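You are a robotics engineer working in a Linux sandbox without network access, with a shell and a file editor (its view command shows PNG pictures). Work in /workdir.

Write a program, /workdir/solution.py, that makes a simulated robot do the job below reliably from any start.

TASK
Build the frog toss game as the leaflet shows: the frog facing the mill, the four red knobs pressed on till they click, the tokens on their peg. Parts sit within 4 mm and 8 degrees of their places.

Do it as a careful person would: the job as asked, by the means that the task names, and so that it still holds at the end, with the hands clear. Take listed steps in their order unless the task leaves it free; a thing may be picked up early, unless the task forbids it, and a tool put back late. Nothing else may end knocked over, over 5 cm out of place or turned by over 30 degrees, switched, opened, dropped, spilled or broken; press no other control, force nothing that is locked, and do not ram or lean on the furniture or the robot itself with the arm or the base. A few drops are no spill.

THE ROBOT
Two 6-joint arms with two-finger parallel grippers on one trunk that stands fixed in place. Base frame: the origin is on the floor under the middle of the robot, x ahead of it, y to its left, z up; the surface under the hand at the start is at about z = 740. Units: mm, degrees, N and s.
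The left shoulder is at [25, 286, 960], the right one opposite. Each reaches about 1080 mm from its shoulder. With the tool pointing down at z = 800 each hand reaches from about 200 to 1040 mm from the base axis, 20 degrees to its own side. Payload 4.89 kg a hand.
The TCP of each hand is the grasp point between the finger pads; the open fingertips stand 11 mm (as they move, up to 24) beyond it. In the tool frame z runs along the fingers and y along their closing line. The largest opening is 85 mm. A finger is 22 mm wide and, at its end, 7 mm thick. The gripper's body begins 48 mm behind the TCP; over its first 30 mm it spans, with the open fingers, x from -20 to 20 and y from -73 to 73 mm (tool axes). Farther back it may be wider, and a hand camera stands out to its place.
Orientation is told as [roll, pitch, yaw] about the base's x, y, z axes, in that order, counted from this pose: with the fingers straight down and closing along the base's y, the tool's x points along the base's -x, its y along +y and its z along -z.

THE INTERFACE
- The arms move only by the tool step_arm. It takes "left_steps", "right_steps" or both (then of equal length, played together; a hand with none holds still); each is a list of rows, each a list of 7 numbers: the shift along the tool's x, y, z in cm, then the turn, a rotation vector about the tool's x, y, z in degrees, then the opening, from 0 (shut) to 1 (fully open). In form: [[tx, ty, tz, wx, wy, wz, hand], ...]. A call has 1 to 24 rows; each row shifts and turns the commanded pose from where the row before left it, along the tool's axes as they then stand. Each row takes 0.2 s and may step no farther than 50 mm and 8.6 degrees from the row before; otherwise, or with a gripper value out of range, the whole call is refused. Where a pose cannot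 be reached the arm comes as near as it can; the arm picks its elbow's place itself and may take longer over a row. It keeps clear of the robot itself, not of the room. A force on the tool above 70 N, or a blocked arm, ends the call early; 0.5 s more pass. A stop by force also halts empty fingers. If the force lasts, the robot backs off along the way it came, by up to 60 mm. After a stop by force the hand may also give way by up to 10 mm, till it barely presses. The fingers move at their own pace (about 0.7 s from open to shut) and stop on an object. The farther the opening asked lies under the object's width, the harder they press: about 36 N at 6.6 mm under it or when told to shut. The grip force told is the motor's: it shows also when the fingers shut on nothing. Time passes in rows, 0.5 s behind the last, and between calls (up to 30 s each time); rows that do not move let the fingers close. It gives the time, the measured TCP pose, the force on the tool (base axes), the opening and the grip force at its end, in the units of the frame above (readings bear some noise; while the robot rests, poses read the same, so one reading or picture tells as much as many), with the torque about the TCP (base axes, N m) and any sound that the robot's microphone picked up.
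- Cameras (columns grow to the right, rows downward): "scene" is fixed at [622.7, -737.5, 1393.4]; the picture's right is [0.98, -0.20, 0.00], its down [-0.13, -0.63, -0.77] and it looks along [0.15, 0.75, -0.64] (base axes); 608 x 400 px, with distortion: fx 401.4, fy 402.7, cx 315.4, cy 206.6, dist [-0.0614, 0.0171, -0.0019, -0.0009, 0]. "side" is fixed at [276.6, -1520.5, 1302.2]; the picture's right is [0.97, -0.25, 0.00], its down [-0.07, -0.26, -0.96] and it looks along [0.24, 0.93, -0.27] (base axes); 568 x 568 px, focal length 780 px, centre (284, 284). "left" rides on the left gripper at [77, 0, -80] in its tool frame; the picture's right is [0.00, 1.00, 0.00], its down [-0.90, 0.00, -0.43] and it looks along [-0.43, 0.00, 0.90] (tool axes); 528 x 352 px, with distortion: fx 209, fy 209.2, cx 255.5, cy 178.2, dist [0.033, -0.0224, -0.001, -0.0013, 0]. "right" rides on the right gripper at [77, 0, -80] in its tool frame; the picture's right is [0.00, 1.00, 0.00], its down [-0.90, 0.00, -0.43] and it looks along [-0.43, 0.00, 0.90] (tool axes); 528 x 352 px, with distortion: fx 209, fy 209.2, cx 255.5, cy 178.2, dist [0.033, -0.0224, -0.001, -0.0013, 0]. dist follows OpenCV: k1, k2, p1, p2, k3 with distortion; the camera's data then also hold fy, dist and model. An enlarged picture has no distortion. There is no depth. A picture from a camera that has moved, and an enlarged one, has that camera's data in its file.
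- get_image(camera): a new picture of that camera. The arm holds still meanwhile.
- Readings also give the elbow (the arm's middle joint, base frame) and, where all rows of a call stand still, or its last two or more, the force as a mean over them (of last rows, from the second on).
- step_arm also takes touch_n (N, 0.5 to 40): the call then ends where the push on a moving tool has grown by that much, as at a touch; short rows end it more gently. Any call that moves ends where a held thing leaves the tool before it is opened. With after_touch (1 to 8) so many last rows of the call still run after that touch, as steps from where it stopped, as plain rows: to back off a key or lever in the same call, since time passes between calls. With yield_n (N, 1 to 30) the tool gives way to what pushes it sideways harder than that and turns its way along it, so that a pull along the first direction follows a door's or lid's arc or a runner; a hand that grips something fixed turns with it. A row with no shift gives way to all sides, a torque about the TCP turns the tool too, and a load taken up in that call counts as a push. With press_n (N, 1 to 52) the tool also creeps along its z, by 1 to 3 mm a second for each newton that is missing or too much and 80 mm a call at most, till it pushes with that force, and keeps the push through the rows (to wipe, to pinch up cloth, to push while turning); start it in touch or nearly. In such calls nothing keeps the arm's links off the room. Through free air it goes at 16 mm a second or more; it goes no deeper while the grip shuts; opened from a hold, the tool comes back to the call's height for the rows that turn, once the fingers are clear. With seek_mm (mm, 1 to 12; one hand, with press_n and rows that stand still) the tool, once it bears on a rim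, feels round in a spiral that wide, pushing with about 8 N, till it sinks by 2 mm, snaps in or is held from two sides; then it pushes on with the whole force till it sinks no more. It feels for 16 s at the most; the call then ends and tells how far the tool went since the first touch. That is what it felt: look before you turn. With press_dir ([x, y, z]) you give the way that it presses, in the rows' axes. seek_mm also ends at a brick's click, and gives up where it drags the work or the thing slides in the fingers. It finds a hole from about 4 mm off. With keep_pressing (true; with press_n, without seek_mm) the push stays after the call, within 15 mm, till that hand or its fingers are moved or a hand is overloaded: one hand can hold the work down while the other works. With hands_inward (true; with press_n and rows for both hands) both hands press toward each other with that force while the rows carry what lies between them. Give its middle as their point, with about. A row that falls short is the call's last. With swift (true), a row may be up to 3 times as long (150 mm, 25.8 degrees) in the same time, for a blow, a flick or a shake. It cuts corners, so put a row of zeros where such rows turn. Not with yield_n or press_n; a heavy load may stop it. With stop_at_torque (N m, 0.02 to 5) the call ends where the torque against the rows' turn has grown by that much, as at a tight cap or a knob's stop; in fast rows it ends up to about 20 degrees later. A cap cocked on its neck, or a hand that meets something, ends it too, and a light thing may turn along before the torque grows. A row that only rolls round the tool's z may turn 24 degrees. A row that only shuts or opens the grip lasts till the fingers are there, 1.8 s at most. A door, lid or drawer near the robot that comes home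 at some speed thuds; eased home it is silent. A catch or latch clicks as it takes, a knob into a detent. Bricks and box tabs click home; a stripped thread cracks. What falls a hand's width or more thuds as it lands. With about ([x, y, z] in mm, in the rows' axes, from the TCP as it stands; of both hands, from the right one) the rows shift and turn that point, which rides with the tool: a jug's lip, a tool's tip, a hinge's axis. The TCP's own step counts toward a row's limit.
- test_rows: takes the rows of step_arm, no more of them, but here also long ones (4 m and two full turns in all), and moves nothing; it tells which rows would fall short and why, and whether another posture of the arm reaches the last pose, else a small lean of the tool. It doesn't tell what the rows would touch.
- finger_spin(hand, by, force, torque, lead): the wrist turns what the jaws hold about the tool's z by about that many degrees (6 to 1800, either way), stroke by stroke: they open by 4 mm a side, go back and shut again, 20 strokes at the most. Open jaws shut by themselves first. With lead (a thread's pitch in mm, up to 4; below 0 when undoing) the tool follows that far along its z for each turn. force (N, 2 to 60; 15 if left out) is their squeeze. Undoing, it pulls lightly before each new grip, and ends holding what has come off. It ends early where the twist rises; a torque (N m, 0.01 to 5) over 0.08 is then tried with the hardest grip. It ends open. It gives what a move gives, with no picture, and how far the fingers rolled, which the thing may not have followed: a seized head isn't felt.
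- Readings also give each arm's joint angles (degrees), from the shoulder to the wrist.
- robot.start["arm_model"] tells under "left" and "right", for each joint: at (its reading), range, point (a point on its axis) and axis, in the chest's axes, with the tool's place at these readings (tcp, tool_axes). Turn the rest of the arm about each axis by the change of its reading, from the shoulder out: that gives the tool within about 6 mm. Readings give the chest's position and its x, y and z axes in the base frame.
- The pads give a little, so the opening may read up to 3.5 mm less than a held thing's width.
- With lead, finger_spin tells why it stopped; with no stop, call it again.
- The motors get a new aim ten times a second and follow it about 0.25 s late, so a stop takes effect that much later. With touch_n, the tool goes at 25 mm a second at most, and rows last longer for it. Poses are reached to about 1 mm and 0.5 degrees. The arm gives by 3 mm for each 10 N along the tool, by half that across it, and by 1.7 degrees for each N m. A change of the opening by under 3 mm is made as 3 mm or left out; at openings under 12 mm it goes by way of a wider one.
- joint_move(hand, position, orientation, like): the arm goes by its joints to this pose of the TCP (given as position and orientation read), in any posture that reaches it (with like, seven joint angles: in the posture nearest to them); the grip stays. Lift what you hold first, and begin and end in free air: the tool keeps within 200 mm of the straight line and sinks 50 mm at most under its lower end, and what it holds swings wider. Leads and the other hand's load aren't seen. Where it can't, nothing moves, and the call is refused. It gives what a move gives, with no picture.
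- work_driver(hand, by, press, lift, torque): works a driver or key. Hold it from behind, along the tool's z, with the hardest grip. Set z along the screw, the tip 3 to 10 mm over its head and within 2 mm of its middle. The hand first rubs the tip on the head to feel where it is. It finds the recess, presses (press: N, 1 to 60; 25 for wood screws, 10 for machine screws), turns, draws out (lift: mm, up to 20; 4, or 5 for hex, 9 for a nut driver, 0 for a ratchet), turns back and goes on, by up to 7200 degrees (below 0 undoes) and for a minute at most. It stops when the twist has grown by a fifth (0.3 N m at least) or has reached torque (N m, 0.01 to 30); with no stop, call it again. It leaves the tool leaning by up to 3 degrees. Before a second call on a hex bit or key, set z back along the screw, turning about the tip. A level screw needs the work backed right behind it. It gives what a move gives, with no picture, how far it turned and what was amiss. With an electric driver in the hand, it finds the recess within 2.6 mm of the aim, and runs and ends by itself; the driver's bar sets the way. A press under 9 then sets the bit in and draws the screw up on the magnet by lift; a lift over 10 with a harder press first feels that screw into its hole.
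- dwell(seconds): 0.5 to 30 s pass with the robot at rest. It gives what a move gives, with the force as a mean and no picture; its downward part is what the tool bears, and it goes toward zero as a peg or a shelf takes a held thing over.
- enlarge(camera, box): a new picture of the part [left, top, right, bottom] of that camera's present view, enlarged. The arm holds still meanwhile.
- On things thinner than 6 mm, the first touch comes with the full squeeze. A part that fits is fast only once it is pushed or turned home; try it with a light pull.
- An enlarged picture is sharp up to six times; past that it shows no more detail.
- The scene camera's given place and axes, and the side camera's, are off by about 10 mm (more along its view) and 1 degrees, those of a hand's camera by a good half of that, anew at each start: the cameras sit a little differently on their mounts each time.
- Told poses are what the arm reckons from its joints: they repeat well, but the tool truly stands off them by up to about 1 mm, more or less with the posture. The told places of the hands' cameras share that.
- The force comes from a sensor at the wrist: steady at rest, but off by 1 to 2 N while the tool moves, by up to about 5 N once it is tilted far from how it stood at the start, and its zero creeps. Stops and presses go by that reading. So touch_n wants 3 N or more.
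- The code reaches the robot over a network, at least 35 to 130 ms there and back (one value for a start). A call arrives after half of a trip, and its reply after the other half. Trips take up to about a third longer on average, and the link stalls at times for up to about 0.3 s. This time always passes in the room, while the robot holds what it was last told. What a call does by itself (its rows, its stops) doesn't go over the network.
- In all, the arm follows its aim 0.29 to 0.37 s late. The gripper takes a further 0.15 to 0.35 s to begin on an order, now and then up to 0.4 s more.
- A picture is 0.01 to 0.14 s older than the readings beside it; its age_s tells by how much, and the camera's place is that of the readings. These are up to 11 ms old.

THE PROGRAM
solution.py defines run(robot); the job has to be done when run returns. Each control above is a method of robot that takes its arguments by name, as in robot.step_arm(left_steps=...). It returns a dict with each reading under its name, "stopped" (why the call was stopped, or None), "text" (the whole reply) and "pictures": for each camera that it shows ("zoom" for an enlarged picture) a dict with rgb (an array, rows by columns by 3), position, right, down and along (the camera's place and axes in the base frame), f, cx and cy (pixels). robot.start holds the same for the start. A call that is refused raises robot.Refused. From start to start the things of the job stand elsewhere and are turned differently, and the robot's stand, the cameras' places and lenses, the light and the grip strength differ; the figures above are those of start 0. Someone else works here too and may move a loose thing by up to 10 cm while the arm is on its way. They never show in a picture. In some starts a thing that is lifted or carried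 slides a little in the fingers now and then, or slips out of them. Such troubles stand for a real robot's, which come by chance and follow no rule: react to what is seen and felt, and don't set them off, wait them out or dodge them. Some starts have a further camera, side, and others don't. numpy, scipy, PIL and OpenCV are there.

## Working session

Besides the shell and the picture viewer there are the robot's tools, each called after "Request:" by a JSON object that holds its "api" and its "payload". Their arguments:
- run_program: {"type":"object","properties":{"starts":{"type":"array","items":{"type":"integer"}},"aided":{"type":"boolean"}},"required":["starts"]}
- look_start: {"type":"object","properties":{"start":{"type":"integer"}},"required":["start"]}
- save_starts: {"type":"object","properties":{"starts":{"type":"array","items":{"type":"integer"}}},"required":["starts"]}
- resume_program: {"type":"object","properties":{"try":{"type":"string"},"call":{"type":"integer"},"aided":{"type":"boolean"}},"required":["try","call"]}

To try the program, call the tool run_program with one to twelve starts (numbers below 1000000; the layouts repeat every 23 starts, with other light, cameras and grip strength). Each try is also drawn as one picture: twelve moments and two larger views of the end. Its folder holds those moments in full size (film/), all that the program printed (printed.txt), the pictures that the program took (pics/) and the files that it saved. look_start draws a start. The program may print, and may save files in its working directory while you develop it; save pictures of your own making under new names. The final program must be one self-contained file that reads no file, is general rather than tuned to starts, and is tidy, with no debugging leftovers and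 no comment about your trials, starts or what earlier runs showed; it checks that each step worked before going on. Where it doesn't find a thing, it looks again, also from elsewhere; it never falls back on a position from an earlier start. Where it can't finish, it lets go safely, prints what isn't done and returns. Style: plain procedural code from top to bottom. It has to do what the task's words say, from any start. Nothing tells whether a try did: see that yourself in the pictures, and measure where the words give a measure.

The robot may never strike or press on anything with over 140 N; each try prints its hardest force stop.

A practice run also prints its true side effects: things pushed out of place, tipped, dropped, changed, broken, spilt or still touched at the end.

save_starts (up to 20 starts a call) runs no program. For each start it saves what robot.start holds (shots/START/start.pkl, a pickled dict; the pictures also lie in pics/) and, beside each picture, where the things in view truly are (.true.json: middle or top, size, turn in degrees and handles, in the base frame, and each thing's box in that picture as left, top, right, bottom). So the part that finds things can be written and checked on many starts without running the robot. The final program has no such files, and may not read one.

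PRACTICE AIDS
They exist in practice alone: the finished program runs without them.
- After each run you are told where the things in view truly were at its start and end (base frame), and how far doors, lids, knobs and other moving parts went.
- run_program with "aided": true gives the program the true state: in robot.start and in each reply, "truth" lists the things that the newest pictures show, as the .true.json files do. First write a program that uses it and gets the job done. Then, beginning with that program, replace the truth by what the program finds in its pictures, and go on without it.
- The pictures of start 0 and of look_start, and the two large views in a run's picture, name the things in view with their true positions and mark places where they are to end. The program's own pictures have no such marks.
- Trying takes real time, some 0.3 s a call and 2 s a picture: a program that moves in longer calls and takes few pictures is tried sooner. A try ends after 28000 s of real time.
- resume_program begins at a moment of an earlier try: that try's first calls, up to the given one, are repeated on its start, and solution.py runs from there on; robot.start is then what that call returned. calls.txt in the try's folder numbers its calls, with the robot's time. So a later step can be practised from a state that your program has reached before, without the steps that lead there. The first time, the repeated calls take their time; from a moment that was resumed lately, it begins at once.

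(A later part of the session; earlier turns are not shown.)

```bash
cd /workdir; sed -n 1290,1680p bak/final_038.py
```

```text
            if best_fit([base], [STANDING], pictures, [before, *guesses], (7, 2.5), 0.7)[0] < 0.5:
                base.T = before
            carry_along()
    find_everything(pictures)
    gone = [part for part in obstacles(*world.held.values()) if part.kind in SEATS
            and not (part.placed and part.kind in (*DIVIDERS, "deck", "knob")) and not borne_out(part, LOOSE, pictures)]
    if gone:
        world.things = obstacles(*gone)
        find_everything(pictures)


# ---------------------------------------------------------------- room for the arms

def room(centres, radii, things, enough=15.0):
    """How far sets of balls stay from the table and from things; no more than enough is told."""
    flat, sizes = centres.reshape(-1, 3), np.broadcast_to(radii, centres.shape[:-1]).ravel()
    gaps = np.minimum(flat[:, 2] - sizes - TABLE, enough)
    for thing in things:
        corners = carry(thing.T, box(*zip(thing.model.low, thing.model.high)))
        near = np.arange(len(flat))
        for axis in (1, 0, 2):
            beyond = np.maximum(corners[:, axis].min() - flat[near, axis], flat[near, axis] - corners[:, axis].max())
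            near = near[beyond < sizes[near] + gaps[near]]
        if len(near):
            gaps[near] = np.minimum(gaps[near], distance_to(thing.model.rough, carry(inv(thing.T), flat[near])) - sizes[near])
    return gaps.reshape(centres.shape[:-1]).min(-1)


def arm_room(hand, T, gap, things, enough=15.0):
    """The same for an arm at tool poses. Its big links count as a little bigger than they are."""
    centres, radii = arm_balls(hand, T, gap)
    return room(centres, radii + np.minimum(radii * 0.2, 8) * (radii > 15), things, enough)


def between(mine, theirs, least):
    """The gap between two sets of balls, counting only those from some radius up."""
    (a, r), (b, s) = ((centres[..., radii >= least, :], radii[radii >= least]) for centres, radii in (mine, theirs))
    return (norm(a[..., None, :] - b[..., None, :, :]) - r[:, None] - s).min((-1, -2))


def arms_apart(hand, T, gap):
    """How far an arm at tool poses stays from the other arm. The robot itself keeps its big links a little apart."""
    mine, theirs = arm_balls(hand, T, gap), arm_balls(OTHER[hand], tool(OTHER[hand]), finger_gap(OTHER[hand]))
    return np.minimum(between(mine, theirs, 8), between(mine, theirs, 50) - 16)


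def path_room(hand, path):
    """For each pose on a path, how clear the arm and what it holds stay; below zero where the arm cannot go."""
    held = world.held[hand]
    things = obstacles(held)
    gaps = np.minimum(arm_room(hand, path, finger_gap(hand), things), arms_apart(hand, path, finger_gap(hand)) - 12)
    if held:
        gaps = np.minimum(gaps, room(carry(path @ held.grip, held.model.dots), 3.0, things))
    return np.where(posture(hand, path).spare < -1, -99, gaps)


def detours(hand, start, goal):
    """Lists of poses to pass between two others: none at first, then ever higher ones, then ones drawn in toward the shoulder."""
    yield []
    draws = [(0, 0), (60, 0), (0, 60), (60, 60), (160, 0), (0, 160), (160, 160)]
    for draw_in, height, lean in itertools.product(draws, (0, 15, 30, 50, 75, 130, 220), (1, 0.4)):
        yield [pose((*T[:2, 3], max(start[2, 3], goal[2, 3]) + height) + unit(SHOULDER * MIRROR[hand] - T[:3, 3]) * (by, by, 0),
                    tool_axes(hand, posture(hand, T).angles * (1, lean, lean, 1))) for T, by in zip((start, goal), draw_in)]


def route(hand, goal):
    """Tool poses that lead clear of everything to a goal, as low and direct as may be; None if none are found."""
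    start = tool(hand)
    ends = path_room(hand, np.array([start, goal]))
    for stops in detours(hand, start, goal) if ends[1] > -5 else ():
        legs = list(zip([start] + stops, stops + [goal]))
        path = np.vstack([sweep(hand, A, B, 4) for A, B in legs])
        off = path[:, :3, 3] - np.array([start, goal])[:, None, :3, 3]
        needed = np.minimum(ends, 3)[:, None] - 0.5 + (norm(off[..., :2]) + np.maximum(abs(off[..., 2]) - 60, 0)) / 6
        if posture(hand, path).spare.min() >= -1 and (path_room(hand, path) >= needed.min(0).clip(-5, 10)).all():
            return np.vstack([sweep(hand, A, B) for A, B in legs])
    return None


# ---------------------------------------------------------------- ways to hold a part

PINCHES = {"long divider": [(Y, 6, grid((0, 30, 60, 90), 0, 28)), (Y, 6, grid((40, 95), 0, 6)), (Z, 38, grid((25, 55, 85), BOTH, 19))],
           "short divider": [(Y, 6, grid((22, 50, 75), 0, 28)), (Y, 6, grid((30, 75), 0, 6)), (Z, 38, grid((25, 50, 75), BOTH, 19))],
           "deck": [(Y, 44, grid(0, 40, 21))],
           "knob": [(X, 18.6, grid(0, 0, (11, 14))), (Z, 25, grid(0, 0, 12))],
           "frog": [(X, 40.6, grid(0, (2, 8), 17)), (Y, 38.6, grid((-13, 13), 0, 14)), (X, 30.8, grid(0, -10, 41)),
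                    (X, 12, grid(0, 0, 5)), (Y, 16, grid(0, 0, 5))],
           "back board": [(Y, 8, np.array([(x, 0, 76 - abs(x) / 5) for x in (0, -30, 30, -60, 60)])),
                          (Y, 8, grid((-78, -30, 30, 78), 0, 18)), (Z, 80, grid(0, 0, 51)), (Z, 78, grid((-43, 43), 0, 50))],
           "post": [(X, 12, grid(0, 0, (25, 31))), (Y, 16, grid(0, 0, (25, 33))), (Z, 44, grid(0, 0, 22))],
           "mill": [(Y, 27.2, grid(0, 0, (-5, 2, 9))), (X, 42, grid(0, 0, 10))],
           "bridge": [(Y, 14, np.array([(0, 0, 51), (18, 0, 44)])), (X, 58, grid(0, 0, 24))],
           "token": [(X, 32, grid(0, 0, 3.5))]}


@functools.cache
def grips(kind):
    """Tool poses in a part's frame that pinch it, their widths, and a cost for the less secure ones."""
    points, depth = bulk(kind)
    centre, found = points[depth < 0].mean(0), []
    for axis, width, contacts in PINCHES[kind]:
        contact, lean, roll, deep, aside = grid(range(len(contacts)), range(0, 360, 15), (0, 180), (2.5, 5, 9, 14), (-6, 0, 6)).T
        contact, along = contacts[contact.astype(int)], -X if axis is Z else -Z
        axes = turn(lean[:, None] * axis) @ np.c_[np.cross(axis, along), axis, along] @ turn(roll[:, None] * Z)
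        T = pose(contact, axes) @ pose(np.c_[aside, 0 * aside, deep - fingertip(width)])
        balls = gripper_balls(width + 1.5)
        gaps = distance_to(SHAPES[kind].rough, carry(T, balls[:, :3]).reshape(-1, 3)).reshape(len(T), -1) - balls[:, 3]
        costs = 2.5 / deep + abs(aside) / 15 + norm((contact - centre)[:, :2]) / 60
        found.append([v[(gaps.min(1) > -0.6) & (gaps[:, balls[:, 3] > 5].min(1) > 3)] for v in (T, np.full(len(T), width), costs, aside == 0)])
    return SimpleNamespace(**dict(zip(("T", "width", "cost", "centred"), map(np.concatenate, zip(*found)))))


def only(grip, chosen):
    return SimpleNamespace(**{name: values[chosen] for name, values in vars(grip).items()})


def hold_costs(hand, grip, poses, things, own=(), slack=8):
    """How awkward it is to hold a part with each grip (columns) at each of its poses (rows); inf where it can't be done."""
    costs, upward = np.full((len(poses), len(grip.T)), np.inf), poses[:, 2, :3]
    rows, columns = np.nonzero((upward @ grip.T[:, :3, 2].T < -0.48) & (abs(upward @ grip.T[:, :3, 1].T) < 0.6))
    T = poses[rows] @ grip.T[columns]
    spare = np.minimum(posture(hand, T).spare, posture(hand, shifted(T, Z * 50)).spare)
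    cost = (angle(T[:, :3, 2], -Z) / 35) ** 2 + 4 * T[:, 2, 1] ** 2 + np.maximum(1 - spare / 30, 0) ** 2
    for other in world.failed:
        cost += 4 * ((norm(T[:, :2, 3] - other[:2, 3]) < 20) & (abs(T[:, :3, 1] @ other[:3, 1]) > 0.9) & (T[:, :3, 2] @ other[:3, 2] > 0.95))
    needed = 0.8 if slack > 6 else -0.3
    for width in np.unique(grip.width):
        some = np.flatnonzero((spare > 2) & (grip.width[columns] == width))
        for opening, height, others in ((slack, 0, [*things, *own]), (0, 0, things), (slack, 14, [*things, *own])):
            gaps = np.concatenate([arm_room(hand, shifted(T[part], Z * height), min(width + opening, 85), others, 6)
                                   for part in np.array_split(some, len(some) // 1500 + 1)])
            cost[some] += 0.8 / np.maximum(gaps, 0.6)
            some = some[gaps > needed]
        costs[rows[some], columns[some]] = cost[some]
    return costs


PLAIN, TRICKY = [(0, 8)], [(0, 4.5), (-12, 15), (12, 15), (-24, 22), (24, 22)]


def picks(part, things, ways):
    """For each hand the grips that can take a part where it is, with their costs and the part's pose in the shut fingers.

    A way says by how many degrees the shutting fingers may turn the part, and how much wider than it they come down.
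    """
    grip, found = grips(part.kind), {}
    sources = [turned_about(part.T, Z * skew, middle_of(part)) @ SYMMETRIES[part.kind] for skew, _ in ways]
    for hand in HANDS:
        costs = np.vstack([hold_costs(hand, grip, poses, things, [part], slack) + abs(skew) / 10 for poses, (skew, slack) in zip(sources, ways)])
        options = SimpleNamespace(T=grip.T, width=grip.width, cost=grip.cost + costs.min(0), source=np.vstack(sources)[costs.argmin(0)])
        if (costs < np.inf).any():
            found[hand] = only(options, options.cost < np.inf)
    return found


def plan_move(part, options, targets, extra=None):
    """The cheapest of some picks that brings a part to one of some poses: seats, or stopovers with an extra cost each."""
    plans = []
    for hand, grip in options.items():
        costs = 1.5 * hold_costs(hand, grip, targets, obstacles(part)) + grip.cost + (0 if extra is None else extra[:, None])
        if (costs < np.inf).any():
            row, k = np.unravel_index(costs.argmin(), costs.shape)
            plans.append(SimpleNamespace(cost=costs.min(), part=part, hand=hand, source=grip.source[k], target=targets[row],
                                         grip=grip.T[k], width=grip.width[k], way="seat" if extra is None else "aside"))
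    return cheapest(plans)


def cheapest(plans):
    return min(filter(None, plans), key=lambda plan: plan.cost, default=None)


# ---------------------------------------------------------------- ways to a seat that take two grips

def table_outline():
    """Lines around all that stands on the table, and one well back from its front: what lies within them is safe table top."""
    corners = np.vstack([carry(thing.T, thing.model.corners)[:, :2] for thing in world.things])
    return np.vstack([ConvexHull(corners).equations, (-1, 0, corners[:, 0].min() + 60)])


def free_spots(part):
    """The roomiest places for a part: on the table's right, middle and left, and on the tray."""
    places = grid(np.arange(500, 900, 10), np.arange(-450, 451, 10), TABLE)
    gaps = 10 - off_table(places)
    zones = [abs(places[:, 1] - y) <= 150 for y in (-300, 0, 300)]
    for tray in all_of("tray"):
        flat = carry(tray.T, [(-70, -195, 16), (0, -195, 16), (70, -195, 16), (10, -130, 16), (70, -130, 16)])
        places, gaps = np.vstack([places, flat]), np.r_[gaps, np.full(len(flat), 65)]
        zones = [np.r_[zone, np.zeros(len(flat), bool)] for zone in zones] + [places[:, 2] > TABLE]
    for thing in obstacles(part):
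        apart = distance_to(thing.model.rough, carry(inv(thing.T), places + Z * 6)) - 15 * (thing.kind == "cabinet")
        gaps = np.where((thing.kind == "tray") & (places[:, 2] > TABLE), gaps, np.minimum(gaps, apart))
    merit = np.minimum(gaps - part.model.radius, 70) - norm(places[:, :2] - (650, 0)) / 25
    best = [np.where(zone, merit, -999).argmax() for zone in zones]
    return [places[k] for k in best if gaps[k] > min(part.model.radius, 45)]


def lying_clear(part, lies):
    """Poses for a part on the free spots, in some ways of lying, in which it keeps clear of other things."""
    round_part = len(SYMMETRIES[part.kind]) > 8
    poses = np.array([pose(spot) @ spin @ lie for spot in free_spots(part) for lie in lies
                      for spin in ANY_TURN[::24 if round_part and abs(lie[2, 2]) > 0.9999 else 2]]).reshape(-1, 4, 4)
    return poses[room(carry(shifted(poses, Z * 8), part.model.dots), 0.0, obstacles(part)) > 6]


def stopovers(part):
    """Poses in which a part may be put down to be taken anew, and what it costs to go on from each to a seat."""
    kind, like, rests = part.kind, SYMMETRIES[part.kind], lying_clear(part, steady_poses(part.kind))
    poses, grip = (rests[:, None] @ like).reshape(-1, 4, 4), only(grips(kind), grips(kind).centred)
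    holds = np.hstack([hold_costs(hand, grip, poses, obstacles(part)) for hand in HANDS])
    holds = holds.reshape(len(rests), len(like), holds.shape[1]).min(1)
    seating = 1.5 * np.concatenate([hold_costs(hand, grip, seat_poses(kind), obstacles(part)).min(0) for hand in HANDS])
    costs = np.full(len(rests), 50.0)
    for _ in range(3):
        onward = np.minimum(seating, (1.5 * holds + costs[:, None]).min(0, initial=np.inf)) + np.tile(grip.cost, 2)
        costs = np.minimum(costs, 4 + (holds + onward).min(1))
    return poses, costs.repeat(len(like))


def plan_aside(part):
    """A move that brings a part to a stopover or, failing that, takes a loose neighbour well out of its way."""
    def apart(places):
        return norm(places - middle_of(part)) - part.model.radius

    movers = [other for other in sorted(loose(*SMALL), key=lambda other: apart(middle_of(other))) if other is not part]
    movers = [part] + [other for other in movers[:3] if apart(middle_of(other)) < 90]
    for ways, (count, mover) in itertools.product((PLAIN, TRICKY), enumerate(movers, 1)):
        options = picks(part, obstacles(*movers[:count]), ways)
        if options and mover is not part:
            options = picks(mover, obstacles(mover), ways)
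        if options:
            poses, costs = stopovers(mover)
            plan = plan_move(mover, options, poses, np.where((apart(poses[:, :3, 3]) > 100) | (mover is part), costs, np.inf))
            if plan:
                return plan
    return None


def plan_drag(hand, part):
    """Shifts by which fingertips that rest on a part can draw it, around other things, toward where a hand can take it."""
    cells, fixed = grid(range(-24, 25), range(-24, 25), 0), obstacles(part, *loose(*SMALL))
    tools, ends, here = shifted(tool(hand), 10 * cells), shifted(part.T, 10 * cells), len(cells) // 2
    limits = [arm_room(hand, tools, 0, obstacles(part), 2) - 1, posture(hand, tools).spare - 1, 30 - off_table(middle_of(part) + 10 * cells)]
    passable = np.all([limit >= min(limit[here] - 0.3, 0) for limit in limits], 0)
    rubbing = [-room(carry(ends, part.model.dots) + Z * 5, 1.5, things, 0) for things in (fixed, obstacles(part))]
    tolls = np.where(passable, 4 * rubbing[0] + rubbing[1] / 2 + world.chance.uniform(0.2, 0.4, len(cells)), np.inf)
    goals = (tolls < 5) & ((cells % 3 == 0).all(1) | (norm(cells) < 3.5)) & (norm(cells) > world.chance.uniform(1, 6))
    grip, remaining = only(grips(part.kind), grips(part.kind).centred), np.full(len(cells), np.inf)
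    takings = np.min([hold_costs(taker, grip, ends[goals], fixed) for taker in HANDS], (0, 2), initial=100)
    remaining[goals] = takings + 4 * tolls[goals]
    remaining, path = remaining.reshape(49, 49), [np.array([24, 24])]
    for _ in range(60):
        remaining = np.minimum(remaining, tolls.reshape(49, 49) + ndimage.minimum_filter(remaining, 3))
    for _ in range(12):
        path.append(min(path[-1] + grid((0, -1, 1), (0, -1, 1)).astype(int), key=lambda cell: remaining[tuple(cell)]))
    return np.c_[10 * (np.array(path[1:]) - 24), np.zeros(12)]


def placed_balls(T, gap):
    balls = gripper_balls(gap)
    return carry(T, balls[:, :3]), balls[:, 3]


def meeting_pose(part, hand, first, second):
    """A pose in the air at which one hand can hold a part with a first grip and the other with a second; or None."""
    upright = pose(axes=turn(turn_onto(first[:3, 2] + second[:3, 2], -Z))) @ pose(-part.model.middle)
    spots = np.array([spot + Z * height for spot in [*free_spots(part), np.array([650, 0, TABLE])] for height in (110, 190)])
    poses = (pose(spots)[:, None] @ ANY_TURN @ upright).reshape(-1, 4, 4)
    merit = np.minimum(room(carry(poses, part.model.dots), 0.0, obstacles(part), 30), 30)
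    for holder, grip in ((hand, first), (OTHER[hand], second)):
        for T in (poses @ grip, poses @ grip @ pose(-Z * 70)):
            merit = np.min([merit, posture(holder, T).spare, arm_room(holder, T, 85, obstacles(part), 30)], 0)
    links = between(arm_balls(hand, poses @ first, 85), arm_balls(OTHER[hand], poses @ second, 85), 40)
    merit = np.minimum(merit, links - 20)
    return poses[(merit - poses[:, 2, 3] / 20).argmax()] if merit[(merit - poses[:, 2, 3] / 20).argmax()] > 12 else None


def go_together(first, first_width, second, second_width):
    """Whether two hands can hold a part with these grips at once, and each can open."""
    return 55 < angle(first[:3, 2], second[:3, 2]) < 150 and all(
        between(placed_balls(first, first_width + wider), placed_balls(second, second_width + wider), 0) > 14 for wider in (16, 0))


def plan_handover(part):
    """A pick by one hand, and a grip with which the other can take the part over in the air and bring it to a seat."""
    grip, plans = only(grips(part.kind), grips(part.kind).centred), []
    for hand, options in picks(part, obstacles(part), PLAIN).items():
        seating = 1.5 * hold_costs(OTHER[hand], grip, seat_poses(part.kind), obstacles(part)).min(0) + grip.cost
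        seconds = [(seating[j], like @ grip.T[j], grip.width[j]) for j in seating.argsort() if seating[j] < np.inf
                   for like in SYMMETRIES[part.kind]]
        pairs = []
        for i in options.cost.argsort()[:20]:
            fitting = (second for second in seconds if go_together(options.T[i], options.width[i], *second[1:]))
            pairs += [(options.cost[i] + cost + 4, i, second, width) for cost, second, width in itertools.islice(fitting, 0, 12, 3)]
        for cost, i, second, width in sorted(pairs, key=lambda pair: pair[0])[:16]:
            meeting = meeting_pose(part, hand, options.T[i], second)
            if meeting is not None:
                plans.append(SimpleNamespace(cost=cost, part=part, hand=hand, source=options.source[i], target=meeting, grip=options.T[i],
                                             width=options.width[i], way="across", second=second, second_width=width))
                break
    return cheapest(plans)


def plan_step(kind):
    """The best move for one of the loose parts of a kind: to its place, or where that is too awkward, to another grip."""
    plans = [plan_move(part, picks(part, obstacles(part), PLAIN), seat_poses(kind)) for part in loose(kind)]
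    if kind in (*DIVIDERS, "back board", "bridge") and all(plan is None or plan.cost > 13 for plan in plans):
        plans += map(plan_handover, loose(kind))
    if all(plan is None or plan.cost > 13 for plan in plans):
        plans.append(next(filter(None, map(plan_aside, loose(kind))), None))
    return cheapest(plans)


def easiest(hand, poses, extra=0):
    """Of some poses for the held part, the one that its present grip allows best; None if it allows none."""
    part = world.held[hand]
    grip = SimpleNamespace(T=inv(part.grip)[None], width=np.array([part.width]))
    costs = hold_costs(hand, grip, poses, obstacles(part), slack=6)[:, 0] + extra
    return poses[costs.argmin()] if (costs < np.inf).any() else None


def hemmed_in():
    """The small parts that no hand could well take once the game has grown up to their turn."""
    things, parts = world.things, []
    for kind in SEATS:
        coming = [new_thing(kind, T) for T in free_seats(kind)]
        for part in loose(kind) if kind in SMALL else []:
            parts += [] if picks(part, [thing for thing in things + coming[:4 * (kind == "knob")] if thing is not part], PLAIN) else [part]
        things = [thing for thing in things if thing.kind != kind or thing.placed] + coming
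    return parts


# ---------------------------------------------------------------- moving

PARKED = {hand: pose((430, 560, 1080) * MIRROR[hand], np.diag([-1, 1, -1])) for hand in HANDS}


def lose(part, why):
    """Gives up what was known of a part's place; it will be looked for around there."""
    world.things.remove(part)
    world.doubts.append(middle_of(part))
    world.held = {hand: None if held is part else held for hand, held in world.held.items()}
    raise Trouble(f"the {part.kind} {why}")


def move(hand, path, within=4, **options):
    """Follows a path, sees to it that nothing held is lost and that the tool gets within so many mm. Tells why it stopped early."""
    stopped = follow(hand, path, **options)
    carry_along()
    world.snaps += "snap" in str(world.now.get("heard"))
    for holder, part in world.held.items():
        if part and ("left the tool" in str(stopped) or finger_gap(holder) < 1.5):
            lose(part, "has slipped out of the fingers")
    if fell_short() and norm(carry(tool(hand), 60 * np.eye(3)) - carry(path[-1], 60 * np.eye(3))).max() > within:
        world.failed.append(path[-1])
        raise Trouble(f"the {hand} arm cannot get there")
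    return stopped


def go(hand, T, **options):
    return move(hand, sweep(hand, tool(hand), T), **options)


def lower(hand, T, step, force=4):
    """Goes straight to a pose, so many mm a row, till something is touched. Tells whether it was."""
    count = int(norm(T[:3, 3] - tool(hand)[:3, 3]) / step + 1)
    return bool(move(hand, pose(np.linspace(world.aim[hand][:3, 3], T[:3, 3], count + 1)[1:], T[:3, :3]), touch_n=force))


def rise(hand, height):
    """Goes up by so much, drawing in toward the shoulder if the arm needs that."""
    inward = unit((SHOULDER * MIRROR[hand] - tool(hand)[:3, 3]) * (1, 1, 0))
    goals = shifted(tool(hand), Z * height + np.outer((0, 8, 20), inward))
    go(hand, goals[(posture(hand, goals).spare > 0).argmax()])


def travel(hand, goal, within=4):
    path = route(hand, goal)
    crowded = path is None or arms_apart(hand, goal, finger_gap(hand)) < 35
    if crowded and not world.held[OTHER[hand]] and route(OTHER[hand], PARKED[OTHER[hand]]) is not None:
        park(OTHER[hand])
        path = route(hand, goal)
    if path is None:
        world.failed.append(goal)
        raise Trouble(f"the {hand} arm finds no clear way")
    stopped = move(hand, path, within)
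    if stopped:
        world.doubts.append(tool(hand)[:3, 3])
        raise Trouble(f"the {hand} arm was stopped on its way: {stopped}")


def park(hand):
```

```bash
cd /workdir; sed -n 1680,2240p bak/final_038.py | head -c 29500
```

```text
def park(hand):
    if not world.held[hand] and norm(tool(hand)[:3, 3] - PARKED[hand][:3, 3]) > 10:
        travel(hand, PARKED[hand])


# ---------------------------------------------------------------- looking

def preview(hand, T):
    """What is known of the picture that a hand's camera would take from a tool pose."""
    balls = zip(arm_balls(hand, T, finger_gap(hand)), arm_balls(OTHER[hand], tool(OTHER[hand]), finger_gap(OTHER[hand])))
    return SimpleNamespace(eye=T @ world.mount[hand], f=LENS.f, centre=LENS.centre, rgb=np.empty(LENS.size[::-1]),
                           balls=[np.concatenate(part) for part in balls])


def look_at(hand, points, detail=2.6):
    """Pictures by a hand's camera that cover some points with about so many pixels to the mm."""
    view = preview(hand, tool(hand))
    pixels = project(view, points)
    low, high = (pixels.min(0) - 10).clip(0, LENS.size - 10), (pixels.max(0) + 10).clip(10, LENS.size)
    zoom = np.clip(detail * norm(points.mean(0) - view.eye[:3, 3]) / LENS.f, 1, 5)
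    tiles = np.ceil((high - low) / LENS.size * zoom - 0.1).astype(int).clip(1)
    size = (high - low) / tiles
    return [enlarge(hand, low + (tile + 0.5) * size, min((LENS.size / size).min(), 6)) for tile in grid(*map(range, tiles))]


def look_with_both(part, base):
    """Pictures by both cameras of a part and of what it goes onto."""
    near = np.vstack([dots_of(part), dots_of(part) - Z * 20])
    if part.model.radius > 70:
        return [picture for hand in HANDS for picture in look_at(hand, np.vstack([near, dots_of(base)]))]
    return [picture for hand in HANDS for picture in look_at(hand, near) + look_at(hand, dots_of(base), 1.2)]


def insight(thing, picture):
    """How firmly the edges that a picture can show pin a thing down: an information matrix for its shift and turn."""
    points, stretches = outline(thing, picture)
    back = picture.eye[:3, 3] - points
    across = np.cross(unit(back), stretches)
    slopes = unit(across) * (200 / (norm(back) + 100))[:, None]
    rows = np.c_[slopes, np.cross(points - middle_of(thing), slopes) / thing.model.radius]
    return rows.T * norm(across) @ rows / thing.model.radius


def clear_stations(hand, tools):
    """Which tool poses a hand can take with room to spare."""
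    clear = posture(hand, tools).spare > 5
    for other in world.failed:
        clear &= norm(tools[:, :3, 3] - other[:3, 3]) > 40
    clear[clear] = arm_room(hand, tools[clear], finger_gap(hand), world.things, 30) > 22
    clear[clear] = arms_apart(hand, tools[clear], finger_gap(hand)) > 40
    return clear


def watch(hand, things, pictures=()):
    """Takes a hand's camera to where it adds the most to what some pictures show of things."""
    thing = things[0]
    choices = grid(np.arange(0, 360, 20), (20, 38, 54, 68), np.array([150, 210, 290, 380]) + thing.model.radius, (0, -90, 90, 180))
    tools = np.array([station(middle_of(thing), *choice) for choice in choices])
    effort, nearest = choices[:, 2] + abs(choices[:, 3]) / 4 - posture(hand, tools).spare.clip(0, 30), {}
    for k in sorted(np.flatnonzero(clear_stations(hand, tools)), key=effort.__getitem__):
        nearest.setdefault(tuple(choices[k, :2]), tools[k])
    known = [0.02 * np.eye(6) + sum(insight(thing, picture) for picture in pictures) for thing in things]

    def doubt(T):
        return sum(np.trace(inv(before + insight(thing, preview(hand, T)))) for thing, before in zip(things, known))

    for T in sorted(nearest.values(), key=doubt)[:8]:
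        if route(hand, T) is not None:
            return travel(hand, T, 40)


SURVEY = [(880, 100, 0, 45, 560), (680, 440, 80, 35, 430), (620, 230, 140, 20, 330), (890, 150, 0, 15, 380),
          (830, 150, -75, 35, 430), (670, 40, -135, 30, 480), (620, 330, 0, 20, 290), (560, 110, -15, 28, 330)]


def stations_around(hand, place):
    """Tool poses from which a hand's camera sees a place from different sides."""
    stations = []
    for azimuth in np.array([-150, -75, 0, 75]) * MIRROR[hand][1] + world.chance.uniform(-25, 25):
        tools = np.array([station(place, azimuth, *choice) for choice in grid((30, 18, 45), (300, 380), (0, -90, 90))])
        stations += list(tools[clear_stations(hand, tools)][:1])
    return stations


def survey(near=None):
    """Pictures from stations of the free hands: of what is near a place, or of the whole table, each time a little differently."""
    pictures = []
    for hand in [hand for hand in HANDS if not world.held[hand]]:
        park(OTHER[hand])
        side, choices = MIRROR[hand][1], SURVEY + world.chance.normal(0, (30, 40, 20, 3, 0), (len(SURVEY), 5)) * bool(world.things)
        stations = [station(np.array([x, side * y, TABLE]), side * azimuth, *rest) for x, y, azimuth, *rest in choices]
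        for goal in stations if near is None else stations_around(hand, np.array([*near[:2], TRAY])):
            if arm_room(hand, goal, 85, world.things, 30) > 22 and route(hand, goal) is not None:
                travel(hand, goal, 200)
                pictures += [enlarge(hand, middle, 2.8) for middle in grid((100, 260, 420), (62, 165))]
    return pictures


# ---------------------------------------------------------------- taking and putting down

def widest_opening(hand, T, width):
    """The opening, at most 24 mm more than a part's width, that leaves the fingers the most room at a pose."""
    openings = np.minimum(width + np.array([4.5, 6, 8, 12, 15, 19, 24]), 85)
    gaps = [arm_room(hand, np.array([T, shifted(T, Z * 14)]), opening, world.things).min() for opening in openings]
    return openings[np.argmax(gaps + np.minimum(openings - width, 12) / 8)]


def headroom(part, T):
    """How far a tool has to rise from a pose to be clear of a part."""
    return max(dots_of(part)[:, 2].max() - T[2, 3], 0) + 45


def pinch(hand, grasp, width, back):
    """Comes in to a grasp, feeling its way, and shuts the fingers. If they hold nothing of the width, it opens and goes back."""
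    lower(hand, grasp, 4, 5)
    if norm(tool(hand)[:3, 3] - grasp[:3, 3]) < 2.5:
        set_fingers(hand, 0)
    if -4 < finger_gap(hand) - width < 1.5 and world.opening[hand] == 0:
        return True
    world.failed.append(grasp)
    set_fingers(hand, widest_opening(hand, grasp, max(width, finger_gap(hand))))
    go(hand, back)
    return False


def hover(hand, part, grasp):
    """Looks at a part from over a grasp and, if need be, from elsewhere. Gives the grasp for where the part is seen."""
    before, pictures = part.T, []
    over = shifted(grasp, Z * headroom(part, grasp))
    for last in (False, True):
        travel(hand, over)
        pictures += look_at(hand, dots_of(part))
        starts = [shifted(turned_about(before, Z * yaw, middle_of(part)), (x, y, 0))
                  for x, y, yaw in [(0, 0, 0), *grid((-3, 3), (-3, 3), (-8, 8))]]
        found = best_fit([part], [RESTING], pictures, starts, (3, 2), 0.7)[0]
        if found > 0.72 or found > (0.45 if last else 0.58) and stands_out(part, pictures):
            return part.T @ inv(before) @ grasp
        part.T = before
        if not last:
            watch(hand, [part], pictures)
            pictures += look_at(hand, dots_of(part))
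    world.mistakes.append(middle_of(part))
    lose(part, "is not where it was")


def take(plan):
    """Looks at a part from close by, grips it and lifts it."""
    hand, part, grasp = plan.hand, plan.part, plan.source @ plan.grip
    park(OTHER[hand])
    world.opening[hand] = widest_opening(hand, grasp, plan.width)
    grasp = hover(hand, part, grasp)
    go(hand, shifted(grasp, Z * (headroom(part, grasp) - 20)))
    if not pinch(hand, grasp, plan.width, shifted(grasp, Z * headroom(part, grasp))):
        world.mistakes += [middle_of(part)] * 2 * int(part.merit < 1)
        lose(part, "could not be gripped")
    part.grip, part.width = shifted(inv(plan.grip), (inv(tool(hand)) @ grasp)[:3, 3] * (1, 0, 1)), plan.width
    world.held[hand], part.tries = part, 0
    rise(hand, 45)


def let_go(hand):
    part = world.held[hand]
    set_fingers(hand, widest_opening(hand, tool(hand), part.width))
    world.held[hand] = None
    rise(hand, headroom(part, tool(hand)))


def put_down(hand, T):
    """Sets the held part down at a pose."""
    part = world.held[hand]
    travel(hand, shifted(T, Z * 25) @ inv(part.grip))
    lower(hand, shifted(T, -Z * 3) @ inv(part.grip), 1.5)
    part.T = T
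    let_go(hand)


def put_away(hand):
    """Sets the held part down wherever its grip allows: so that it rests, or failing that just as it hangs."""
    part = world.held[hand]
    T = easiest(hand, *stopovers(part))
    if T is None:
        hanging = spun(180, Y) @ part.grip @ pose(part.model.middle)
        hanging = pose(axes=hanging[:3, :3]) @ pose(-part.model.middle)
        T = easiest(hand, lying_clear(part, shifted(hanging, np.outer(np.array([0, 8]) - carry(hanging, part.model.corners)[:, 2].min(), Z))))
    if T is None:
        raise Trouble(f"there is no place to put the {part.kind} down")
    put_down(hand, T)


def see_in_hand(hand, pictures, *others):
    """Fits the held part, which may have slid or swung between the fingers, and other things that stand. Tells what is found."""
    part, T = world.held[hand], tool(hand)
    between_pads = point(T, Z * (fingertip(part.width) - 8))
    starts = [shifted(turned_about(part.T, T[:3, 1] * pitch, between_pads), -Z * slide)
              for pitch, slide in grid((0, -5, 5, -11, 11, -20, 20), (0, 3.5))]
    spreads = [(T[:3, :3], (1.5, 0.4, 1.5, 0.7, 4, 0.7))] + [STANDING] * len(others)
    things, before = [part, *others], [part.T] + [other.T for other in others]
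    found = best_fit(things, spreads, pictures, starts, (2.5, 1.5) if part.kind in SMALL else (6, 3, 1.5), 0.72)
    for thing, T0, share in zip(things, before, found):
        if share < 0.35:
            thing.T = T0
    part.grip = inv(T) @ part.T
    carry_along()
    return found


def hand_over(plan):
    """Passes the held part to the other hand."""
    giver, taker, part, back = plan.hand, OTHER[plan.hand], plan.part, pose(-Z * 60)
    travel(giver, plan.target @ inv(part.grip))
    world.opening[taker] = plan.second_width + 16
    travel(taker, part.T @ plan.second @ back)
    if see_in_hand(giver, [picture for hand in HANDS for picture in look_at(hand, dots_of(part), 2)])[0] < 0.35:
        raise Trouble(f"the {part.kind} is not seen in the fingers")
    grasp = part.T @ plan.second
    go(taker, grasp @ pose(-Z * 30))
    if not pinch(taker, grasp, plan.second_width, grasp @ back):
        raise Trouble(f"the {part.kind} could not be taken over")
    opened = part.width + 16
    part.grip, part.width = shifted(inv(plan.second), (inv(tool(taker)) @ grasp)[:3, 3] * (1, 0, 1)), plan.second_width
    world.held = {giver: None, taker: part}
    set_fingers(giver, opened)
    go(giver, tool(giver) @ back)
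    park(giver)


# ---------------------------------------------------------------- setting a part in its place

DEPTHS = {"long divider": 42, "short divider": 42, "deck": 23, "knob": 11, "frog": 12, "back board": 11, "post": 11, "mill": 9,
          "bridge": 11, "token": 30}
PLAY = dict.fromkeys(DEPTHS, 2.5) | {"knob": 5.5, "token": 8}


def measure(hand, base):
    """Looks how the held part sits in the fingers and where its base stands."""
    part = world.held[hand]
    found = see_in_hand(hand, look_with_both(part, base), base)
    if found[1] < 0.35:
        world.doubts.append(middle_of(base))
    if found.min() < 0.35:
        raise Trouble(f"the {(part, base)[found.argmin()].kind} is not seen where it should be")


def foot_offset(part, T):
    """How far the foot of a part lies from where it would at another pose: sideways at the most, and upward at the most."""
    foot = part.model.corners[part.model.corners[:, 2] < part.model.low[2] + 2.1]
    foot = np.array([-37 * X, 37 * X]) if part.kind == "mill" else np.zeros((1, 3)) if part.kind in ("knob", "token") else foot
    offsets = carry(part.T, foot) - carry(T, foot)
    return norm(offsets[:, :2]).max(), offsets[:, 2].max()


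def sits(part, T):
    """Whether a part is in the place of a pose. A knob stands a little high till it is pressed."""
    aside, above = foot_offset(part, T)
    leaning = 0 if part.kind == "mill" else angle(part.T[:3, 2], T[:3, 2])
    return aside < 2.5 and -3 < above < (5 if part.kind == "knob" else 2.5) and leaning < 7


def line_up(hand, T):
    """Brings the held part to a pose. The arm's steps are coarse, so it comes up to it anew till it is close."""
    part = world.held[hand]
    goal = T @ inv(part.grip)
    go(hand, goal)
    for count in range(8):
        if norm((part.T - T)[:2, 3]) < 0.2 + 0.03 * count:
            break
        move(hand, [shifted(goal, (2, 2, 2)), goal])


def set_in(hand, seat):
    """Lowers the held part into its place, with the other hand's camera looking on."""
    part = world.held[hand]
    base, depth = base_of(part.kind), DEPTHS[part.kind]
    if part.kind == "token":
        depth -= 7 * len(placed("token"))

    def above(height):
        return shifted(base.T @ seat, Z * height)

    def tool_above(height):
        return above(height) @ inv(part.grip)

    travel(hand, tool_above(depth + 14))
    views = []
    for attempt in range(6):
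        if attempt % 2 == 0:
            watch(OTHER[hand], [part, base], [preview(hand, tool(hand)), *views])
            views.append(preview(OTHER[hand], tool(OTHER[hand])))
            measure(hand, base)
        for _ in range(3):
            heights = np.array([tool_above(depth + 5), tool_above(PLAY[part.kind] - 1)])
            if posture(hand, heights).spare.min() < -1 or arm_room(hand, heights, part.width, obstacles(part)).min() < -1:
                raise Trouble(f"the {part.kind} sits askew in the fingers")
            go(hand, tool_above(depth + 5))
            before = inv(base.T) @ part.T
            measure(hand, base)
            if foot_offset(part, base.T @ before)[0] < 0.6:
                break
        line_up(hand, above(depth + 2))
        touched = lower(hand, tool_above(depth - 5), 1)
        if not touched and part.model.radius > 70:
            measure(hand, base)
            touched = foot_offset(part, above(depth - 5))[1] > 2.5
        if touched and attempt and part.kind not in DIVIDERS:
            move(hand, [tool(hand)], press_n=10, seek_mm=2, press_dir=(-tool(hand)[2, :3]).tolist())
            touched = part.T[2, 3] > above(depth - 3)[2, 3]
        if not touched:
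            lower(hand, shifted(world.aim[hand], Z * (above(-1)[2, 3] - part.T[2, 3])), 1.5, 6)
            measure(hand, base)
            if foot_offset(part, above(0))[1] < PLAY[part.kind]:
                return let_go(hand)
        rise(hand, max(depth + 6 + above(0)[2, 3] - part.T[2, 3], 6))
    world.failed.append(tool_above(0))
    raise Trouble(f"the {part.kind} does not go in")


def see_seated(part, seat):
    """Looks at a part in its place, and gives the pose that it should have there. The mill may have spun on its axle."""
    base = base_of(part.kind)
    part.T = base.T @ seat
    starts = part.T @ spun(np.array([0, -15, 15, -30, 30, 45] if part.kind == "mill" else [0]), X)
    pictures = look_with_both(part, base)
    found = best_fit([part, base], [(np.eye(3), (1, 1, 3, 3, 3, 3)), STANDING], pictures, starts, (3,), 0.7)[0]
    if found < 0.35 or not sits(part, base.T @ seat):
        lose(part, "does not sit in its place")
    return base.T @ seat


def confirm(part, seat):
    """Counts a part that was let go as set if it is seen in its place. A knob still has to click, the mill to stand square."""
    T = see_seated(part, seat)
    part.placed, part.seat, part.upward = True, seat, part.T[:3, :3] @ T[2, :3]
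    part.finished = part.kind != "knob" and (part.kind != "mill" or angle(part.upward, Z) < 5)
    carry_along()


def downward_axes(place):
    """Tool axes that point down at a place, upright or leaning a little toward a shoulder."""
    leanings = turn([np.cross(unit((place - SHOULDER * MIRROR[hand]) * (1, 1, 0)), Z) * lean for hand in HANDS for lean in (0, 10, 20)])
    return (leanings[:, None] @ (ANY_TURN @ spun(180, Y))[:, :3, :3]).reshape(-1, 3, 3)


def feel_top(part, top, axes):
    """Brings shut fingertips down on a point of a part, by the hand and with those of some tool axes that suit best."""
    tools, choices = pose(top, axes) @ pose(-Z * fingertip(0)), []
    for hand in HANDS:
        spare = np.minimum(posture(hand, shifted(tools, Z * 50)).spare, 10 * arm_room(hand, tools, 0, obstacles(part)))
        efforts = angle(tools[:, :3, 2], -Z) + norm(turn_of(tools[:, :3, :3] @ tool(hand)[:3, :3].T)) / 30 - spare.clip(None, 30)
        choices.append((efforts.min() + norm(tool(hand)[:3, 3] - top) / 50, hand, tools[efforts.argmin()]))
    _, hand, goal = min(choices, key=lambda choice: choice[0])
    world.opening[hand] = 0
    travel(hand, shifted(goal, Z * 40))
    go(hand, shifted(goal, Z * 15))
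    lower(hand, shifted(goal, -Z * 3), 1.5)
    return hand


def stand_back(hand, part):
    """Opens the fingers over a part, so that both cameras can see it."""
    set_fingers(hand, 50)
    watch(OTHER[hand], [part], [preview(hand, tool(hand))])


def press(knob):
    """Presses a knob on till it clicks, or is seen to be right down."""
    top, snaps = point(knob.T, Z * 25), world.snaps
    hand = feel_top(knob, top, downward_axes(top))
    for force in (20, 35, 52):
        move(hand, [tool(hand)] * 4, press_n=force, press_dir=(-tool(hand)[2, :3]).tolist())
        if world.snaps > snaps:
            break
    rise(hand, 70)
    knob.finished = world.snaps > snaps
    if not knob.finished:
        stand_back(hand, knob)
        knob.finished = foot_offset(knob, see_seated(knob, knob.seat))[1] < 0.9
        carry_along()


def square(mill):
    """Turns the seated mill back to how the leaflet shows it, and a shade beyond, with the fingertips between its upper paddles."""
    mill.tries += 1
    hand = feel_top(mill, middle_of(mill) + 15 * mill.upward, (spun(heading(mill.T[:3, 0])) @ HALF_TURN @ spun(180, Y))[:, :3, :3])
    beyond = -1.3 * unit(mill.upward * (1, 1, 0))
    lower(hand, pose(middle_of(mill) + beyond + Z * (8.5 + fingertip(0)), world.aim[hand][:3, :3]), 1)
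    rise(hand, 50)
    stand_back(hand, mill)
    confirm(mill, mill.seat)
    mill.finished |= mill.tries > 3


def drag(part):
    """Draws a part that no hand can take toward more room, with the shut fingertips on top of it."""
    others, (centre, body) = obstacles(part), coloured_body(part.kind)
    places = carry(part.T, centre + 0.6 * body[:25])[:, :2]
    tops, axes = np.c_[places, ground(places, [part])], downward_axes(middle_of(part))[:12]
    gaps = [room(*placed_balls(pose(top, axes) @ pose(-Z * fingertip(0)), 0), others, 8).max() for top in tops]
    top = tops[np.argmax(gaps - norm(tops - middle_of(part)) / 20)]
    hand = feel_top(part, top, downward_axes(top)) if max(gaps) > 0.5 and part.merit > 0.9 else None
    if not (hand and world.now["stopped"]):
        world.mistakes.append(middle_of(part))
        lose(part, "lies where no hand can take it")
    move(hand, shifted(tool(hand), plan_drag(hand, part)), press_n=6, press_dir=(-tool(hand)[2, :3]).tolist())
    rise(hand, 50)
    lose(part, "had to be drawn out")


# ---------------------------------------------------------------- the job

def attempt(step, *details):
    """Tries a step, and tells whether it went without trouble."""
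    try:
        step(*details)
    except (Trouble, world.robot.Refused, ValueError, IndexError, cv2.error) as trouble:
        print(f"Setback: {trouble}.")
        return False
    return True


def holders():
    return [hand for hand in HANDS if world.held[hand]]


def back_off():
    """Lifts each hand that is close to something, and takes the free ones out of the way."""
    for hand in HANDS:
        if path_room(hand, tool(hand)[None])[0] < 10:
            attempt(rise, hand, 50)
    for hand in HANDS:
        attempt(park, hand)


def get_bearings():
    """Looks over the table, checks the cameras on what they show, and finds the things."""
    pictures = survey()
    calibrate(pictures)
    take_stock(pictures)


def adopt(kind):
    """Counts parts as set that are seen to sit in their places already."""
    for part in sorted(loose(kind), key=lambda part: middle_of(part)[2]):
        T = min(seat_poses(kind), key=lambda T: norm(carry(T, part.model.dots) - dots_of(part)).sum())
        if sits(part, T) and part not in world.held.values():
            part.placed, part.seat, part.finished = True, inv(base_of(kind).T) @ T, kind not in ("knob", "mill")


def look_around(kind):
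    """Looks anew wherever something is in doubt, and all over the table if no part of a kind is left to be set."""
    while world.doubts:
        take_stock(survey(world.doubts.pop()))
    adopt(kind)
    for _ in range(3):
        if missing(kind) and not loose(kind):
            take_stock(survey())
            adopt(kind)


def carry_out(plan):
    part = plan.part
    take(plan)
    if plan.way == "aside":
        put_down(plan.hand, plan.target)
    elif plan.way == "across":
        hand_over(plan)


def deliver(hand):
    """Brings the held part to the seat that suits its grip best. If none does, or it has failed twice, puts it down."""
    part, snaps = world.held[hand], world.snaps
    play = Z * (PLAY[part.kind] - 1.5)
    part.tries += 1
    T = easiest(hand, shifted(seat_poses(part.kind), play)) if part.tries < 3 else None
    if T is None:
        return put_away(hand)
    seat = inv(base_of(part.kind).T) @ shifted(T, -play)
    set_in(hand, seat)
    confirm(part, seat)
    part.finished |= part.kind == "knob" and world.snaps > snaps


def advance(kind):
    """Does one step toward setting all parts of a kind."""
    unfinished = [part for part in placed(kind) if not part.finished]
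    if holders():
        hand = holders()[0]
        deliver(hand) if world.held[hand].kind == kind else put_away(hand)
    elif unfinished:
        press(unfinished[0]) if kind == "knob" else square(unfinished[0])
    else:
        plan = plan_step(kind)
        carry_out(plan) if plan else drag(loose(kind)[0])


def set_all(kind):
    for _ in range(14 + 6 * COUNTS[kind]):
        attempt(look_around, kind)
        if not (loose(kind) or any(not part.finished for part in placed(kind))):
            break
        if not attempt(advance, kind):
            back_off()


def make_room():
    """Moves parts aside that the growing game would shut in."""
    for part in hemmed_in():
        plan = plan_aside(part)
        if plan:
            carry_out(plan)


def inspect():
    take_stock(survey(middle_of(all_of("cabinet")[0])))


def build():
    """Builds the game in the leaflet's order, looks it over, and makes good what is amiss."""
    for _ in range(3):
        if any(map(missing, COUNTS)):
            attempt(get_bearings)
    if not all_of("cabinet"):
        return
    world.table = table_outline()
    if not attempt(make_room):
        back_off()
    for _ in range(2):
        for kind in SEATS:
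            if ready(kind):
                set_all(kind)
        attempt(inspect)
        if all(map(done, SEATS)):
            break


def let_go_safely(hand):
    """Empties a hand: onto a free spot or, failing that, onto whatever is under it."""
    if not attempt(put_away, hand) and world.held[hand]:
        lower(hand, shifted(tool(hand), Z * (TABLE - dots_of(world.held[hand])[:, 2].min())), 3)
        let_go(hand)


def run(robot):
    vars(world).update(robot=robot, now=robot.start, things=[], doubts=[], failed=[], mistakes=[], snaps=0,
                       table=np.zeros((1, 3)), chance=np.random.default_rng(0), held=dict.fromkeys(HANDS),
                       opening=dict.fromkeys(HANDS, 85.0), mount=dict.fromkeys(HANDS, CAMERA))
    world.aim = {hand: tool(hand) for hand in HANDS}
    view = robot.start["pictures"]["left"]
    vars(LENS).update(f=view["f"], centre=np.array([view["cx"], view["cy"]]), size=np.array(view["rgb"].shape[1::-1]))
    build()
    for hand in holders():
        attempt(let_go_safely, hand)
    back_off()
    undone = [kind for kind in SEATS if not done(kind)]
    print("Not done: " + ", ".join(undone) if undone else "The game is built.")
```

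```bash
cd /workdir; cp bak/final_038.py solution.py; OMP_NUM_THREADS=1 python -c "import solution; print('ok')"; rm -rf __pycache__
```

```text
ok
```

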